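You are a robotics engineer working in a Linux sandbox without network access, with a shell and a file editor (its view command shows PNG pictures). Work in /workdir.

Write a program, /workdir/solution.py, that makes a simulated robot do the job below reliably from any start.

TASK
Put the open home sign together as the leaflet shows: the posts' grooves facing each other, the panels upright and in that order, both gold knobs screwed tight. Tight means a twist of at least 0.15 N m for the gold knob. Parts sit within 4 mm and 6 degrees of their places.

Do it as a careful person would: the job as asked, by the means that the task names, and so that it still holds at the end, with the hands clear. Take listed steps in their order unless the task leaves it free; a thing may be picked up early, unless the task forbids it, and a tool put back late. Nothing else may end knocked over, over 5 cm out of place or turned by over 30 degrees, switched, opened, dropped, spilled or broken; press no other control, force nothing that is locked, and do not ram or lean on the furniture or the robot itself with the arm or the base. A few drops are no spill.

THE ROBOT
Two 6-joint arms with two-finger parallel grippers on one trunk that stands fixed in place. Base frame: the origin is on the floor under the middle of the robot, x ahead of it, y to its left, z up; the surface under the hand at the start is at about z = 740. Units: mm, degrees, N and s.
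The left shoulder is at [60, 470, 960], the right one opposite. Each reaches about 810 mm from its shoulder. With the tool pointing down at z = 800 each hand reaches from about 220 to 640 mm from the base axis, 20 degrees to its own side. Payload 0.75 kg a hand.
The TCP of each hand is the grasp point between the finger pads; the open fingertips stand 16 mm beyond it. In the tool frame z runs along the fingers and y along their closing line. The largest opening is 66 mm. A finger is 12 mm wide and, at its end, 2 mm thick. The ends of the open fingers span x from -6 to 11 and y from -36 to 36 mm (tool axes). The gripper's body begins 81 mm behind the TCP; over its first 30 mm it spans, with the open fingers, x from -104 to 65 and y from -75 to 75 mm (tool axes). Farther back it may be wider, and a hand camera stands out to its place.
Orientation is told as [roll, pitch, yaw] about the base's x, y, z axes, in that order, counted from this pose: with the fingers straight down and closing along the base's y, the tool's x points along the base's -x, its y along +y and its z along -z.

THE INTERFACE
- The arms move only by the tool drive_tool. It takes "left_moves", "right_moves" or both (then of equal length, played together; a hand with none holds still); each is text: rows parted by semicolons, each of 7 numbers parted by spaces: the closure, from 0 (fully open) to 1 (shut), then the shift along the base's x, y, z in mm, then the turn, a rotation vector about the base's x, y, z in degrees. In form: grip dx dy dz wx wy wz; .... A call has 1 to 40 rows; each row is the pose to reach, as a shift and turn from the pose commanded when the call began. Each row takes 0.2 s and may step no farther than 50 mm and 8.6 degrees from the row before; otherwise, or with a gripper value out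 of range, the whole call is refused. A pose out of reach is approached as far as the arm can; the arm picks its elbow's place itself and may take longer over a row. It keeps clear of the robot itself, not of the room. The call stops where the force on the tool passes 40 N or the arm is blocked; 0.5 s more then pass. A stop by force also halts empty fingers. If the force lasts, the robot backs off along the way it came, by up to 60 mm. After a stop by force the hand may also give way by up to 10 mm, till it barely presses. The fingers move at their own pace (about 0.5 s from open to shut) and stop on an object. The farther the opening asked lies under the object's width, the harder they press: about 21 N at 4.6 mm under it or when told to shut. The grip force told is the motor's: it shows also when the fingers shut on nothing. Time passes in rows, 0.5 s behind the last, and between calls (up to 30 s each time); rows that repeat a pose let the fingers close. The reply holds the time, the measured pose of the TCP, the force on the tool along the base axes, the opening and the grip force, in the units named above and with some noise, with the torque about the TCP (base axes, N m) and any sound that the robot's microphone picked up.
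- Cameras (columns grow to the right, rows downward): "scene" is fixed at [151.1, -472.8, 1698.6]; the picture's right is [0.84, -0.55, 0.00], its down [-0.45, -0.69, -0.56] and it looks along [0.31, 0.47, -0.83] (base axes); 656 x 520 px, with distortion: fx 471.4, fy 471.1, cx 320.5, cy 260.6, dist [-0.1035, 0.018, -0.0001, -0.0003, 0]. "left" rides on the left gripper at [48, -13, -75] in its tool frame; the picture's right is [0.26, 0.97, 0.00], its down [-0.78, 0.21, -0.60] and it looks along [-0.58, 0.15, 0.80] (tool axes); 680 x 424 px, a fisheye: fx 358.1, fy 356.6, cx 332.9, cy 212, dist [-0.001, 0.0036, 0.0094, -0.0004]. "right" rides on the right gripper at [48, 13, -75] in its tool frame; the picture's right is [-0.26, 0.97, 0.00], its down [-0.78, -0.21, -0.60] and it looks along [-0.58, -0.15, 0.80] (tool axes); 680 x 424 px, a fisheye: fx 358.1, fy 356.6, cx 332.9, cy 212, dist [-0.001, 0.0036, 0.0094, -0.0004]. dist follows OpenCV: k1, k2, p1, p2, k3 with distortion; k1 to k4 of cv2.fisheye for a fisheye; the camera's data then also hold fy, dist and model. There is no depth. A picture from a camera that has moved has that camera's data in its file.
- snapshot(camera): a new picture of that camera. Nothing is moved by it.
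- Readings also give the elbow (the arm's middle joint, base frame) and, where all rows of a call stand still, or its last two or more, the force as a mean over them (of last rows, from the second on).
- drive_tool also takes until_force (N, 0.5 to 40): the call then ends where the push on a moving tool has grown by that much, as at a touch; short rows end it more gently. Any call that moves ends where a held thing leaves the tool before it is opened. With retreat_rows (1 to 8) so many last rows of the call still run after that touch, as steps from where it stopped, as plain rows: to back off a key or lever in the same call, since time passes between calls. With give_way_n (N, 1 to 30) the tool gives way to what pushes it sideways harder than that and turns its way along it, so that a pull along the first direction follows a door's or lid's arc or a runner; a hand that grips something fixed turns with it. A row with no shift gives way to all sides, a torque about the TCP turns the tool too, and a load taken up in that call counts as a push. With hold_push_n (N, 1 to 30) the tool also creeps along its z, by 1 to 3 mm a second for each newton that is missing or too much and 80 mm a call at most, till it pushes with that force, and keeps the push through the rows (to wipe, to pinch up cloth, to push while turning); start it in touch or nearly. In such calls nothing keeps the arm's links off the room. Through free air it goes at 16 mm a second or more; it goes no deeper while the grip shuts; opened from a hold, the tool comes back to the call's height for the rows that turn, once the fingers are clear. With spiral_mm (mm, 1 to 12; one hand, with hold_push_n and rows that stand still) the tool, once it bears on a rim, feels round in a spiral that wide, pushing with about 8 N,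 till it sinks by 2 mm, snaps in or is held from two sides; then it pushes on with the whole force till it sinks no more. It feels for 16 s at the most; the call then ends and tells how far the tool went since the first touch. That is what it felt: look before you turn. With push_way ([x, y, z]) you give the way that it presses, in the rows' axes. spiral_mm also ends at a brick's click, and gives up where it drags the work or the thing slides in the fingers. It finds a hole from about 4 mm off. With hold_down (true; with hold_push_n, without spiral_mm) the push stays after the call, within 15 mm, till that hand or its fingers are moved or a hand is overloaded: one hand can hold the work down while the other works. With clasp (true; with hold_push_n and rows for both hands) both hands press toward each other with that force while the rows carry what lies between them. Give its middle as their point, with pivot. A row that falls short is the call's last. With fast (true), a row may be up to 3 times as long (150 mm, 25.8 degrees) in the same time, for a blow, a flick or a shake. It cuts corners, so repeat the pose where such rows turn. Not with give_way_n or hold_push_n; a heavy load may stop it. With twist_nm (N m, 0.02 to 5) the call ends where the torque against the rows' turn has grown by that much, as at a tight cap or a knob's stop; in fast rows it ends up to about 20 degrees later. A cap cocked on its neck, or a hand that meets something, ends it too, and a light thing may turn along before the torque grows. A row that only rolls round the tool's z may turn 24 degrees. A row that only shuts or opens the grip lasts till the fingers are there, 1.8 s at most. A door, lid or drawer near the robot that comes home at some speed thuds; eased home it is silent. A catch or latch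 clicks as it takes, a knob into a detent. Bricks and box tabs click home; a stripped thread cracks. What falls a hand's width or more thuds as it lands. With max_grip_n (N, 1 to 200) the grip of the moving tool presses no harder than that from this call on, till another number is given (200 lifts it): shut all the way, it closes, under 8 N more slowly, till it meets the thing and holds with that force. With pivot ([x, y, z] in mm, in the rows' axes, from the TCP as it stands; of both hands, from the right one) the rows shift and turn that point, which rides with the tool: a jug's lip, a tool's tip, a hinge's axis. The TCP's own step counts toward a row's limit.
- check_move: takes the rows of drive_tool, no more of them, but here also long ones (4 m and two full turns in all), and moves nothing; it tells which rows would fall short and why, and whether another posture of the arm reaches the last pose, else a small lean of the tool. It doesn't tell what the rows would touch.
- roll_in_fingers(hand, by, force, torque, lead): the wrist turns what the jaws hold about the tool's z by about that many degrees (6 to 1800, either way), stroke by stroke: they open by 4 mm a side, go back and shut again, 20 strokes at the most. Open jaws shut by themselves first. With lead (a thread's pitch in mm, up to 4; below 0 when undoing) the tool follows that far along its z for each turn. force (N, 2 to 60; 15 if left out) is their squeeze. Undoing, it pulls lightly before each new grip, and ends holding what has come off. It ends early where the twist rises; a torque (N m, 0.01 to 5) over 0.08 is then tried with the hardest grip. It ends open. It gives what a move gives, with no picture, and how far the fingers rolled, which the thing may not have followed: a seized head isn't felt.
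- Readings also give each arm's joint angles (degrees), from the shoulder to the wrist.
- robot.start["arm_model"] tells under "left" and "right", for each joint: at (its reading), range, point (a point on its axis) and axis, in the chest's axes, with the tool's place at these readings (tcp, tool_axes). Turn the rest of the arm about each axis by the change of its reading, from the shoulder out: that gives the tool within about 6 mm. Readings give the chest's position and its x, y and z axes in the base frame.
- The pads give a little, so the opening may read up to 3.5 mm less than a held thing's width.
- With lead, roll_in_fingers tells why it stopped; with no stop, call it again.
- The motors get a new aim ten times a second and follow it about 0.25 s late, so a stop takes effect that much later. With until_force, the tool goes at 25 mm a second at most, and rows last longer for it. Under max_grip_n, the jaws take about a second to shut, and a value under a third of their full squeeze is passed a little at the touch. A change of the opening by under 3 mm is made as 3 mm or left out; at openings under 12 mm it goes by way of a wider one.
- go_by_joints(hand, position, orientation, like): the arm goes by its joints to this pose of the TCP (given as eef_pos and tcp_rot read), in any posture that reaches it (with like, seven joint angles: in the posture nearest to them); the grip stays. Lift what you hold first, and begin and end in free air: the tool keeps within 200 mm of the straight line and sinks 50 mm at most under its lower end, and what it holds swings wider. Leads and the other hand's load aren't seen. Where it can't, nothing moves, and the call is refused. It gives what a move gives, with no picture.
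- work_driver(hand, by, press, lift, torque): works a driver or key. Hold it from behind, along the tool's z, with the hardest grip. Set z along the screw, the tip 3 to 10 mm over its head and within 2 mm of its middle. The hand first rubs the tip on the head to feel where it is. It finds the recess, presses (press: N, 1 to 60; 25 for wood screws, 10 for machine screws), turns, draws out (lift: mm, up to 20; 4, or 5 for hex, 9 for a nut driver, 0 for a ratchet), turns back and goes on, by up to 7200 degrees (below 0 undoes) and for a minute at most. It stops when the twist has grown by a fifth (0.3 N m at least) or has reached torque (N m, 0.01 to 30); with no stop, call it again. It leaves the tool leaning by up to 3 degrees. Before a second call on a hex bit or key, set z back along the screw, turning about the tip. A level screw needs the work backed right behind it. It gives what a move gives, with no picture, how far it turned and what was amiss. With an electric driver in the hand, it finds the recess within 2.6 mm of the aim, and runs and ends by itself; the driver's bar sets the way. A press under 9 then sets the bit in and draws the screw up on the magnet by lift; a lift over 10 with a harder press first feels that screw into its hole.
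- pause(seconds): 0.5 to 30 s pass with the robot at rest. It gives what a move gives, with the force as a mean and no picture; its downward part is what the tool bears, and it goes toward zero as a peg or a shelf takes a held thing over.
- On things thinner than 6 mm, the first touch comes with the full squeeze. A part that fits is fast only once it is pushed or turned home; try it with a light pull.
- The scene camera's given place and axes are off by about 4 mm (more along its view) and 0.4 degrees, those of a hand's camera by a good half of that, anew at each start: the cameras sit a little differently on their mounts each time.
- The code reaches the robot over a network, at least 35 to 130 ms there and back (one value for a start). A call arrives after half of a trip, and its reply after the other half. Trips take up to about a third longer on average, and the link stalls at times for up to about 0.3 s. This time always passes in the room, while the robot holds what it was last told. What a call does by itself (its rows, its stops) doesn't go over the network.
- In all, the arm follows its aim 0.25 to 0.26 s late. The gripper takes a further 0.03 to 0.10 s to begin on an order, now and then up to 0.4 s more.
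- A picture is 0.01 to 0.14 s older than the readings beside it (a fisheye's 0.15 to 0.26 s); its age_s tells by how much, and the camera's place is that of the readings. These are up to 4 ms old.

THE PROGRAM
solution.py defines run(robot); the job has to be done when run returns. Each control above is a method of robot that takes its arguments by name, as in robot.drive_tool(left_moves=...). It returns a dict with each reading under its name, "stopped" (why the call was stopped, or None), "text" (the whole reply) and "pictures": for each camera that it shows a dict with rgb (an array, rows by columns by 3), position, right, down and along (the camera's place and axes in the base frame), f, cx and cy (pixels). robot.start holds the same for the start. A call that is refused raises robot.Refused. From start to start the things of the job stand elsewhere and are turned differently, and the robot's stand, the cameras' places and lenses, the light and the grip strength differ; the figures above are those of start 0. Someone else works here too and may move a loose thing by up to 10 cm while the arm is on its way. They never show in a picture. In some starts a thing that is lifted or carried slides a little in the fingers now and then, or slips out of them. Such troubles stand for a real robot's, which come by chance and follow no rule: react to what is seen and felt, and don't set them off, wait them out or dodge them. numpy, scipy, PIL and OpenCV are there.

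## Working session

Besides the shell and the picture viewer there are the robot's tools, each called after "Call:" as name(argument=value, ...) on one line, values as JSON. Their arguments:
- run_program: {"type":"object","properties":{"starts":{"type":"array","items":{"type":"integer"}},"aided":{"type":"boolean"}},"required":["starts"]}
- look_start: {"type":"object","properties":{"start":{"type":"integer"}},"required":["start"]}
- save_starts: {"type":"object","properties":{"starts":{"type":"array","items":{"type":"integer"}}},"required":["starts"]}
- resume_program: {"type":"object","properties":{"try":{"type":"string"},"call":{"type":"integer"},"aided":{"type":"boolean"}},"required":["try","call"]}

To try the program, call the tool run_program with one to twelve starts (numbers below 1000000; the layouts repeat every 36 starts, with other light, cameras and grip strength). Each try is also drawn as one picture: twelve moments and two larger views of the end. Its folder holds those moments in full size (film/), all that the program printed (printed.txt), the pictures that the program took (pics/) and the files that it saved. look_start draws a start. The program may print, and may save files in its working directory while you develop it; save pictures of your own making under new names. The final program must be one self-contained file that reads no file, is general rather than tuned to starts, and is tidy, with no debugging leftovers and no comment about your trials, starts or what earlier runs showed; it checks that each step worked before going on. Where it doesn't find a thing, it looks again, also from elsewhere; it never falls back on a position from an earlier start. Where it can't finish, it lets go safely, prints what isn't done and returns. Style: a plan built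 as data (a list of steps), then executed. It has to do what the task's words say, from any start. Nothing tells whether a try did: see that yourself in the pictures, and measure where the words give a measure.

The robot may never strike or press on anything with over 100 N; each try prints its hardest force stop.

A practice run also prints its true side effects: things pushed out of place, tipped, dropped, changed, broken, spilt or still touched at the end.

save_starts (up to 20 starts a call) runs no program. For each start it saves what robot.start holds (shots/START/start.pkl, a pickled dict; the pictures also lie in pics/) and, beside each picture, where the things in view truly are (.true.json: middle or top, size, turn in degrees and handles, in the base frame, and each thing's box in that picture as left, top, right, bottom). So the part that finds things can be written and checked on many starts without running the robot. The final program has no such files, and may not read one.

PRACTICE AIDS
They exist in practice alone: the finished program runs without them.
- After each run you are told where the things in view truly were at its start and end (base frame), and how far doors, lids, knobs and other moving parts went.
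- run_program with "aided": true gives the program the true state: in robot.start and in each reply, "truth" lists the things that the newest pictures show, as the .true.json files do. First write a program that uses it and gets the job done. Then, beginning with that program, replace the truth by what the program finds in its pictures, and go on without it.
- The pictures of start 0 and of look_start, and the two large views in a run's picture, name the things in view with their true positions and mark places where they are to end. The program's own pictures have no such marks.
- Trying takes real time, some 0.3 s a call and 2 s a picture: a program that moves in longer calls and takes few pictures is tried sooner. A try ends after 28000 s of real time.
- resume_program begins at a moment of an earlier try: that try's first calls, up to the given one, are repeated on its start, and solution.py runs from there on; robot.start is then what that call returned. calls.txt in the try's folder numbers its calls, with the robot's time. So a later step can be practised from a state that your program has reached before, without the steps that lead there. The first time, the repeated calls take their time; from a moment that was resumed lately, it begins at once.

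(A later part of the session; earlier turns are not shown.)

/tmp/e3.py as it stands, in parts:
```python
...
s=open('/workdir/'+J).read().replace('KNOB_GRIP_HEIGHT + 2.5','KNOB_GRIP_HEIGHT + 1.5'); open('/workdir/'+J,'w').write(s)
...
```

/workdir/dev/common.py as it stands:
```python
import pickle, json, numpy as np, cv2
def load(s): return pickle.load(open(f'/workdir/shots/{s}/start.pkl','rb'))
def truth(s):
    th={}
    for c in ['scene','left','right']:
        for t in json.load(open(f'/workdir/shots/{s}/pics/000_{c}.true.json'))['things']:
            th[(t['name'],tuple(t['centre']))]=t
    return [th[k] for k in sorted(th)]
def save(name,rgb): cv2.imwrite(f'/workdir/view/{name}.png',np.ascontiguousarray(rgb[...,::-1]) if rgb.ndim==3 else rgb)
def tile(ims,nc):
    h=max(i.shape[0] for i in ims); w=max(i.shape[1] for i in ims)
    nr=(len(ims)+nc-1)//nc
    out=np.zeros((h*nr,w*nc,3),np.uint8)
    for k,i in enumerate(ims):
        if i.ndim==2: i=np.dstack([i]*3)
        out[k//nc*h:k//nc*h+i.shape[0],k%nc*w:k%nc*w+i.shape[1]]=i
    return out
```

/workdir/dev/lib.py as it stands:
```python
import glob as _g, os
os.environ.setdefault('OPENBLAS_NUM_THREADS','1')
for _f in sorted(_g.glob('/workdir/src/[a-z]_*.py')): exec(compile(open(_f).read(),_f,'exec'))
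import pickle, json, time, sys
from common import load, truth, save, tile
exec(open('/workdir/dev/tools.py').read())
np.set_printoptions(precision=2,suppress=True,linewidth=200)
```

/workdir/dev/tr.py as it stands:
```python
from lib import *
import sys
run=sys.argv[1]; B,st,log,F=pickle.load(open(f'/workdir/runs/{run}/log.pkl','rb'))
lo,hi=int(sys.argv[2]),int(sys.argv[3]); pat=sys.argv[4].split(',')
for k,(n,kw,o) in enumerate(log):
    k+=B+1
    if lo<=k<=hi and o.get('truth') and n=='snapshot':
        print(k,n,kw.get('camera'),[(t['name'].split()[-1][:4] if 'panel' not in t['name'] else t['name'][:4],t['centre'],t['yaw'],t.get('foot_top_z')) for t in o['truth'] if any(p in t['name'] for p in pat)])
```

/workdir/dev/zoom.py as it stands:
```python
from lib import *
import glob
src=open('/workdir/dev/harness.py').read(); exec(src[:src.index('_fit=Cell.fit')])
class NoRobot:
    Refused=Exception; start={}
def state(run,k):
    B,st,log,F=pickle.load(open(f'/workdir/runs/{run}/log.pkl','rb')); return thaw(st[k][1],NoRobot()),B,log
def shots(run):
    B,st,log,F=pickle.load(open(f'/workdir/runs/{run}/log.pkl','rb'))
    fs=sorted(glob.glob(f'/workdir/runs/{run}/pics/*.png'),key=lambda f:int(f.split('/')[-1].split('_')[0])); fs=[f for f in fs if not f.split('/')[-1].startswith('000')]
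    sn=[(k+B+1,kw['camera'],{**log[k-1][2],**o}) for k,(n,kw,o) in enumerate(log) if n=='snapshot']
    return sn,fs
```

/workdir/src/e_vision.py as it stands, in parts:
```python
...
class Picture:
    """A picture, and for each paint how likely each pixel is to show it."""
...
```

View /workdir/view/s.png

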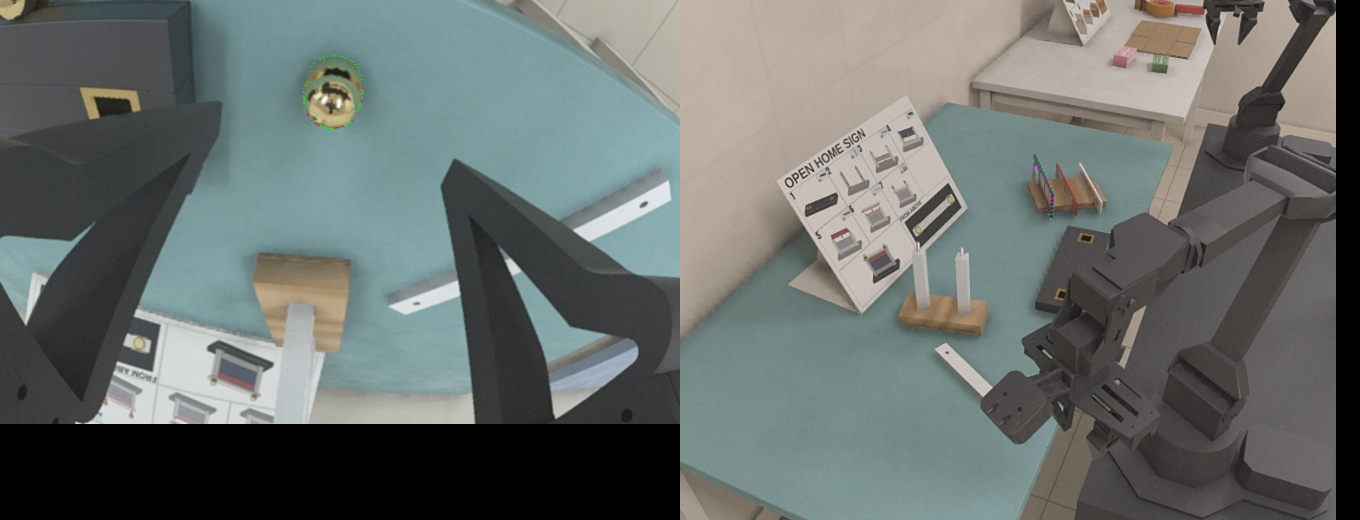

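```bash
cd /workdir && grep -v " err \|drag\|view\|aimed\|stroke" runs/020_start7/notes.txt | cut -c1-170 | head -90
```

```text
[0] STEP 0 find the parts
[4] found leaflet 0.89 False
[4] found stand 0.30 False
[4] found block 0.66 False
[4] found foot 0.82 False
[4] found rail 0.93 False
[4] found first knob 0.95 False
[4] found second knob 0.94 False
[14] jolted white panel Match(points=20, share=0.35) Match(points=19, share=0.7894736842105263) [ 0.4  0.6 -1.3 -0.4  1.6 -1. ]
[17] astray left [block, foot, blue panel] seen 4
[20] astray left [foot] seen 7
[25] jolted white panel Match(points=55, share=0.7090909090909091) Match(points=54, share=0.9814814814814815) [ 0.4 -1.6 -0.5 -1.2 -1.   1.1]
[31] jolted block Match(points=77, share=0.5974025974025974) Match(points=78, share=0.8974358974358975) [ 0.1  0.4 -0.  -0.   0.  -0.1]
[39] foof -2.8,-0.1,-0.0/-0 | rair -3.7,1.0,0.0/0 | firk -2.8,0.9,0.5/0 | seck -2.0,1.0,0.5/0 | firp -3.9,0.8,0.8/-0 | secp -3.9,0.3,0.6/-0 | whiw -2.5,-0.6,0.4/-0 | blub
[39] cpu 22 t 106
[39] STEP 1 set the foot within reach
[39] plan inf 9.34 [('left', -1, 120)]
[49] astray left [foot, white panel] seen 5
[52] jolted white panel Match(points=21, share=0.47619047619047616) Match(points=19, share=0.8947368421052632) [ 0.3  0.3 -2.4 -1.4  2.4 -1. ]
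[52] TROUBLE the foot is not to be seen
[58] plan inf 10.44 [('right', 1, 48), ('left', -1, 132)]
[61] jolted stand Match(points=57, share=0.6491228070175439) Match(points=56, share=0.7857142857142857) [ 0.  -0.1 -0.  -0.   0.  -0. ]
[66] seated [-0.5 -0.8 -0.1]
[76] towed [ 403.9  -79.3 -111.1] [ 374.3  -75.2 -121.8] [377.4 -68.6 740. ] -122.11
[76] plan inf 10.23 [('left', -1, 84), ('left', -1, 60)]
[85] seated [0.8 0.7 0. ]
[98] towed [ 377.4  -68.6 -122.1] [ 321.7  -80.8 -104.3] [322.7 -80.5 740. ] -107.08
[98] sited 7.66 9.03
[98] cpu 23 t 234
[98] STEP 2 lay the rail and the knobs ready
[98] move second knob 2.97 right arm False tilt 30.00 [-3.3 -1.2 15.6] [ 610. -420.  740.]
[119] gripped second knob 22.00 8.92
[125] jolted second knob Match(points=48, share=0.020833333333333332) Match(points=52, share=1.0) [ 3.3 -0.2  6.   0.1 -1.6 -0. ]
[137] move first knob 2.51 left arm False tilt 15.00 [-0.9  1.6 16.3] [520. 210. 740.]
[146] gripped first knob 23.40 1.20
[162] cpu 7 t 368
[162] STEP 3 stand the first post in the foot
[162] move first post 1.54 right arm True tilt 30.00 [  7.8   0.  125.6] [ 292.7 -176.2  746. ]
[172] gripped first post 19.10 0.26
[195] sunk [[-0.1  0.1 -0.7]]
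[203] placed first post 1.38 [ 0.2 -0.4  0.9  0.7 -0.1  0.8]
[203] cpu 4 t 457
[203] STEP 4 stand the second post in the foot
[203] move second post 0.02 left arm True tilt 0.00 [ -5.   0. 129.] [351.1  14.5 746. ]
[214] gripped second post 19.10 0.45
[217] astray left [foot] seen 4
[231] stuck -10.04 [-0.1 -1.3  5.4 -0.3 -0.1 -0.2]
[231] CAUGHT second post
[235] astray right [first post] seen 3
[238] astray right [stand] seen 8
[245] stuck -11.26 [ 0.5 -1.1  4.4 -0.4 -0.3 -0.1]
[245] CAUGHT second post
[257] stuck -10.66 [ 0.1 -1.4  5.  -0.5 -0.3 -0. ]
[257] CAUGHT second post
[268] stuck -10.07 [ 0.3 -1.   4.7 -0.5 -0.2  0. ]
[268] CAUGHT second post
[279] stuck -10.36 [ 1.1 -1.5  5.2 -0.6 -0.3  0. ]
[279] CAUGHT second post
[292] stuck -10.52 [ 0.4 -1.2  4.8 -0.4 -0.2 -0.1]
[292] CAUGHT second post
[293] TROUBLE the second post doesn't go into its place
[317] sunk [[ 1.  -2.3 -0.1]]
[325] placed second post 1.38 [ 0.4  0.5  1.4 -0.   0.3  0.6]
[329] move second post 0.01 left arm True tilt 0.00 [ -5.   0. 129.] [350.7  14.7 745.8]
[339] gripped second post 18.70 0.63
[358] stuck -10.59 [ 0.5 -1.3  4.4 -0.3 -0.2  0. ]
[358] CAUGHT second post
[373] stuck -10.45 [ 0.6 -1.5  5.  -0.7 -0.3 -0.1]
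[373] CAUGHT second post
[391] sunk [[ 0.1  0.2 -1.4]]
[400] placed second post 1.33 [-0.2  0.6  1.  -0.4  0.6  0.7]
[400] cpu 39 t 899
[400] STEP 5 slide in the white panel
[400] move white panel 0.47 right arm True tilt 20.00 [-14.3   0.   31.3] [321.6 -81.1 763.9]
[407] jolted blue panel Match(points=41, share=0.7560975609756098) Match(points=57, share=1.0) [-0.3 -0.1  0.  -0.4  0.2 -0.2]
[414] gripped white panel 4.00 0.18
[424] astray left [stand] seen 6
[427] astray left [stand] seen 6
[438] sunk [[-0.9 -0.4 -0.7] [-0.7 -0.5 -0.2]]
[443] sunk [[ 0.2 -2.2 -1.5] [ 0.2 -2.2 -1.2]]
[452] stuck -121.28 [ 2.  -2.7  7.2  0.2 -0.  -0.6]
[452] CAUGHT white panel
[459] astray left [stand] seen 5
[472] sunk [[ 1.  -0.2 -0.4] [-0.   0.2 -0.3]]
[477] sunk [[-0.6 -1.  -0.8] [-0.3 -1.1 -1. ]]
[493] placed white panel 0.31 [ 0.  -0.3  0.3  0.1 -0.1 -0. ]
[493] cpu 17 t 1102
[493] STEP 6 slide in the blue panel
[493] move blue panel 0.00 right arm True tilt 0.00 [ 5.  0. 66.] [321.6 -81.6 795.9]
[497] jolted blue panel Match(points=97, share=0.7731958762886598) Match(points=134, share=0.9776119402985075) [-0.2 -0.   0.3 -0.1  0.1  0.1]
```

```bash
cd /workdir/dev; ls ../runs/020_start7/o0[45]*; python - <<'E'
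from common import *
import glob
fs=['/workdir/runs/020_start7/o%s.jpg'%k for k in ('020_left','049_left','052_left','424_left')]
save('s',tile([cv2.resize(cv2.imread(f)[...,::-1],None,fx=.55,fy=.55,interpolation=cv2.INTER_AREA) for f in fs],2))
E
```

```text
../runs/020_start7/o043_left.jpg
../runs/020_start7/o046_left.jpg
../runs/020_start7/o049_left.jpg
../runs/020_start7/o052_left.jpg
../runs/020_start7/o058_scene.jpg
```

View /workdir/view/s.png

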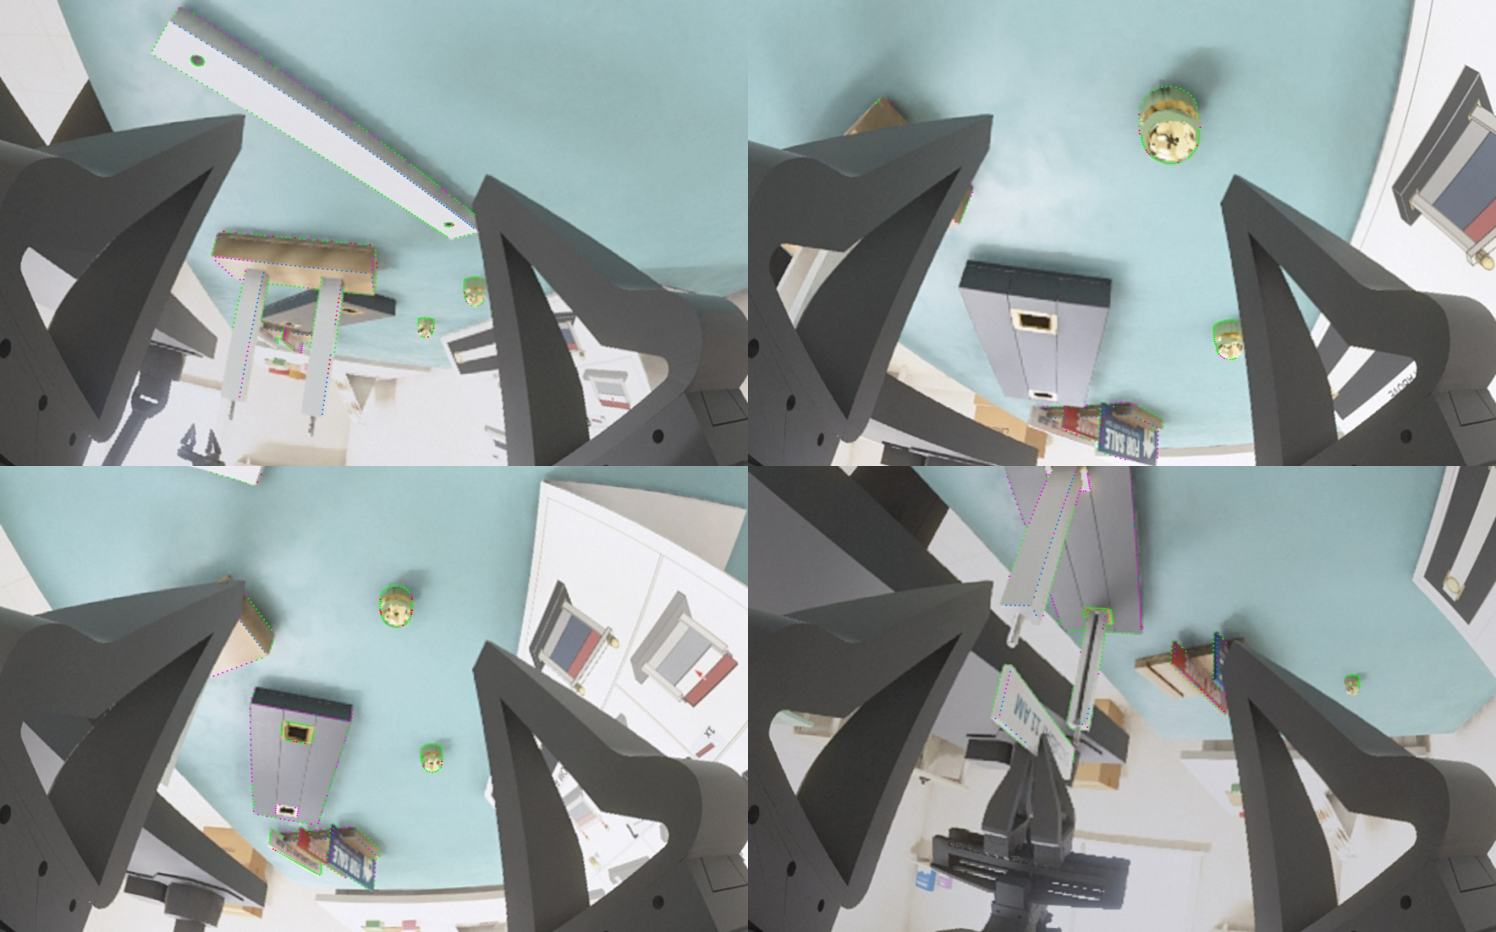

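```bash
cd /workdir/dev; cat > t20.py <<'E'
from zoom import *
cell,B,log=state('020_start7',1)
sn,fs=shots('020_start7'); print(len(sn),len(fs))
F={k:f for (k,c,o),f in zip(sn,fs)}
k=.55*2
for call,pts in ((49,[('foot',(1000-748,350)),('foot',(1080-748,380)),('gold',(1018-748,314)),('gold far',(1032-748,393)),('table',(1200-748,250)),('table glare',(940-748,200))]),(52,[('foot',(275,760-466)),('foot',(300,780-466)),('wood',(235,645-466)),('wood',(250,640-466)),('gold',(287,727-466))]),(20,[('wood',(290,275)),('wood',(240,268)),('rail',(300,110)),('post',(238,350))])):
    rgb=cv2.imread(F[call])[...,::-1]; cam=cell.arms['left'].camera; P=Picture(cam,rgb)
    logs=np.log(cv2.GaussianBlur(rgb.astype(np.float32),(0,0),.7)+8); tone=np.dstack([logs[...,1]-logs[...,0],logs[...,2]-logs[...,1],logs[...,1]])-cam.table_tone
    print(call,cam.table_tone)
    for n,(x,y) in pts: x,y=int(x/k),int(y/k); print('  ',n,rgb[y,x],tone[y,x],P.odds[:,y,x])
E
python t20.py; cat t10.py | head -30
```

```text
139 139
49 [0.2 0.  5.3]
   foot [171 172 180] [-0.2  0.  -0.1] [0.  0.9 0.  0.  0.  0.  0.  0. ]
   foot [183 185 196] [-0.2  0.  -0. ] [0.  0.9 0.  0.  0.  0.  0.  0. ]
   gold [214 199 157] [-0.3 -0.2  0.1] [0.  0.  0.  0.2 0.1 0.  0.  0.7]
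   gold far [241 238 237] [-0.2 -0.   0.2] [0. 1. 0. 0. 0. 0. 0. 0.]
   table [173 210 213] [-0.   0.   0.1] [1. 0. 0. 0. 0. 0. 0. 0.]
   table glare [32 32 32] [-0.2 -0.  -1.6] [0. 0. 1. 0. 0. 0. 0. 0.]
52 [0.2 0.  5.3]
   foot [160 160 167] [-0.2  0.  -0.2] [0.1 0.8 0.1 0.  0.  0.  0.  0. ]
   foot [147 149 156] [-0.2  0.  -0.2] [0.2 0.6 0.1 0.  0.  0.  0.  0. ]
   wood [215 197 179] [-0.3 -0.1  0. ] [0.  0.9 0.  0.  0.  0.  0.  0.1]
   wood [216 195 169] [-0.3 -0.1  0. ] [0.  0.3 0.  0.2 0.1 0.  0.  0.4]
   gold [135 114  72] [-0.3 -0.4 -0.5] [0.  0.  0.  0.3 0.6 0.  0.  0.2]
20 [0.2 0.  5.2]
   wood [200 180 147] [-0.3 -0.2  0. ] [0.  0.  0.  0.5 0.1 0.  0.  0.4]
   wood [213 203 190] [-0.2 -0.1  0.1] [0. 1. 0. 0. 0. 0. 0. 0.]
   rail [219 220 227] [-0.2  0.   0.2] [0. 1. 0. 0. 0. 0. 0. 0.]
   post [190 193 192] [-0.2 -0.   0.1] [0. 1. 0. 0. 0. 0. 0. 0.]
from lib import *
for s in range(36):
    T=truth(s); g=lambda n:[t for t in T if KIND[t['name']]==n]
    print(s,'block',[(t['centre'][:2],t['yaw']) for t in g('block')],'posts',[t['yaw'] for t in g('post')],'stand',[t['yaw'] for t in g('stand')],[g(n)[0]['yaw'] for n in PANELS if g(n)],'foot',[t['yaw'] for t in g('foot')])
```

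```bash
cd /workdir && sed -n '/STEP 8/,$p' runs/020_start7/notes.txt | grep -v " err \|drag\|view\|aimed\|stroke" | cut -c1-150 | head -70; python dev/tr.py 020_start7 500 1200 post knob rail | cut -c1-330 | awk 'NR%3==0' | tail -12
```

```text
[616] STEP 8 lay the rail on the posts
[616] move rail 1.05 left arm True tilt 20.00 [ 7.1  0.  12.9] [321.4 -81.3 900.9]
[636] gripped rail 24.80 1.81
[643] jolted stand Match(points=75, share=0.5733333333333334) Match(points=68, share=0.9558823529411765) [-20.1  -5.   -0.    0.    0.    0.3]
[646] astray right [blue panel] seen 8
[665] sunk [[-0.1 -1.  -3.5] [-0.3 -1.  -2.9]]
[673] placed rail 0.57 [-0.   0.6  0.4  0.5  0.2  0.2]
[673] cpu 8 t 1480
[673] STEP 9 screw the first knob tight
[673] move second knob 0.00 right arm True tilt 0.00 [ 0.   0.  16.5] [ 292.3 -177.2  913. ]
[678] astray right [stand] seen 1
[684] gripped second knob 23.80 0.92
[702] astray left [blue panel] seen 5
[707] astray left [blue panel] seen 4
[710] astray left [blue panel] seen 7
[710] sunk [[0.2 0.6 2. ]]
[772] twists [ 0.  -0.2  0.2  1.4  3.   3.1  4.7]
[779] astray left [blue panel] seen 6
[779] placed second knob 2.89 [-0.1 -0.  -2.9  0.1 -0.1 -0.1]
[782] placed second knob 0.66 [-0.7  0.3  0.1  0.  -0.3 -0.3]
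[782] cpu 12 t 1740
[782] STEP 10 screw the second knob tight
[782] move first knob 0.29 left arm True tilt 0.00 [ 0.   0.  16.5] [351.2  14.  912.9]
[792] gripped first knob 23.80 1.30
[818] sunk [[ 0.7 -0.   1.9]]
[882] twists [0.  0.8 2.3 3.1 3.5]
[889] jolted first knob Match(points=56, share=0.7678571428571429) Match(points=59, share=0.8813559322033898) [ 0.1  1.3 -0.4 -0.5  0.2 -0.1]
[889] placed first knob 2.79 [ 2.5  2.8  2.5 -0.9  0.6 -0.4]
[892] astray left [stand, rail, blue panel] seen 7
[892] placed first knob 4.56 [ 2.2 -0.   4.6 -0.2  0.5  0.1]
[895] astray right [rail, second post] seen 6
[895] placed first knob 3.45 [ 2.7  0.6  3.5 -0.8  0.8  0. ]
[898] placed first knob 4.90 [ 1.8 -0.   4.9  0.1  0.4  0.2]
[898] TROUBLE the first knob doesn't sit in its place
[905] astray scene [blue panel] seen 7
[908] astray left [blue panel] seen 6
[914] astray left [second knob] seen 10
[917] jolted first knob Match(points=81, share=0.8271604938271605) Match(points=81, share=0.9382716049382716) [-0.2  0.1 -0.6  0.2  0.5  0. ]
[917] astray left [blue panel] seen 7
[934] twists [0.  0.7 2.4 3.8 4. ]
[941] astray right [blue panel] seen 10
[941] placed first knob 2.37 [-0.1  0.5  2.4  0.1 -0.  -0. ]
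[941] cpu 22 t 2093
[941] STEP 11 take the hands clear
[945] astray scene [blue panel] seen 8
[945] cpu 0 t 2108
639 snapshot left [('post', [295.0, -177.0, 833.0], 73.0, [746.0, 921.0]), ('post', [355.0, 14.0, 833.0], -107.0, [746.0, 921.0]), ('bloc', [363.0, 139.0, 754.0], -72.0, [740.0, 768.0])]
649 snapshot right [('post', [295.0, -177.0, 833.0], 73.0, [746.0, 921.0]), ('post', [355.0, 14.0, 833.0], -107.0, [746.0, 921.0]), ('bloc', [363.0, 139.0, 754.0], -72.0, [740.0, 768.0])]
678 snapshot right [('post', [295.0, -177.0, 833.0], 73.0, [746.0, 921.0]), ('post', [355.0, 14.0, 833.0], -107.0, [746.0, 921.0])]
696 snapshot left [('post', [295.0, -177.0, 833.0], 73.0, [746.0, 921.0]), ('post', [355.0, 14.0, 833.0], -107.0, [746.0, 921.0]), ('bloc', [363.0, 139.0, 754.0], -72.0, [740.0, 768.0])]
707 snapshot left [('post', [296.0, -176.0, 833.0], 73.0, [746.0, 921.0]), ('post', [355.0, 15.0, 833.0], -107.0, [746.0, 921.0]), ('bloc', [363.0, 139.0, 754.0], -72.0, [740.0, 768.0])]
782 snapshot right [('post', [295.0, -177.0, 833.0], 71.0, [746.0, 921.0]), ('post', [355.0, 14.0, 834.0], -107.0, [746.0, 921.0]), ('bloc', [363.0, 139.0, 754.0], -72.0, [740.0, 768.0])]
799 snapshot right [('post', [295.0, -177.0, 833.0], 71.0, [746.0, 921.0]), ('post', [355.0, 14.0, 834.0], -107.0, [746.0, 921.0]), ('bloc', [363.0, 139.0, 754.0], -72.0, [740.0, 768.0])]
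808 snapshot right [('post', [295.0, -177.0, 833.0], 71.0, [746.0, 921.0]), ('post', [355.0, 14.0, 834.0], -107.0, [746.0, 921.0]), ('bloc', [363.0, 139.0, 754.0], -72.0, [740.0, 768.0])]
889 snapshot right [('post', [295.0, -178.0, 834.0], 71.0, [746.0, 921.0]), ('post', [354.0, 13.0, 837.0], -110.0, [749.0, 925.0]), ('bloc', [363.0, 139.0, 754.0], -72.0, [740.0, 768.0])]
898 snapshot left [('post', [295.0, -178.0, 834.0], 71.0, [746.0, 921.0]), ('post', [354.0, 13.0, 837.0], -110.0, [749.0, 925.0]), ('bloc', [363.0, 139.0, 754.0], -72.0, [740.0, 768.0])]
911 snapshot left [('post', [295.0, -178.0, 834.0], 71.0, [746.0, 921.0]), ('post', [354.0, 13.0, 837.0], -110.0, [749.0, 925.0]), ('bloc', [363.0, 139.0, 754.0], -72.0, [740.0, 768.0])]
941 snapshot right [('post', [295.0, -178.0, 834.0], 71.0, [746.0, 921.0]), ('post', [355.0, 13.0, 835.0], -110.0, [748.0, 923.0]), ('bloc', [363.0, 139.0, 754.0], -72.0, [740.0, 768.0])]
```

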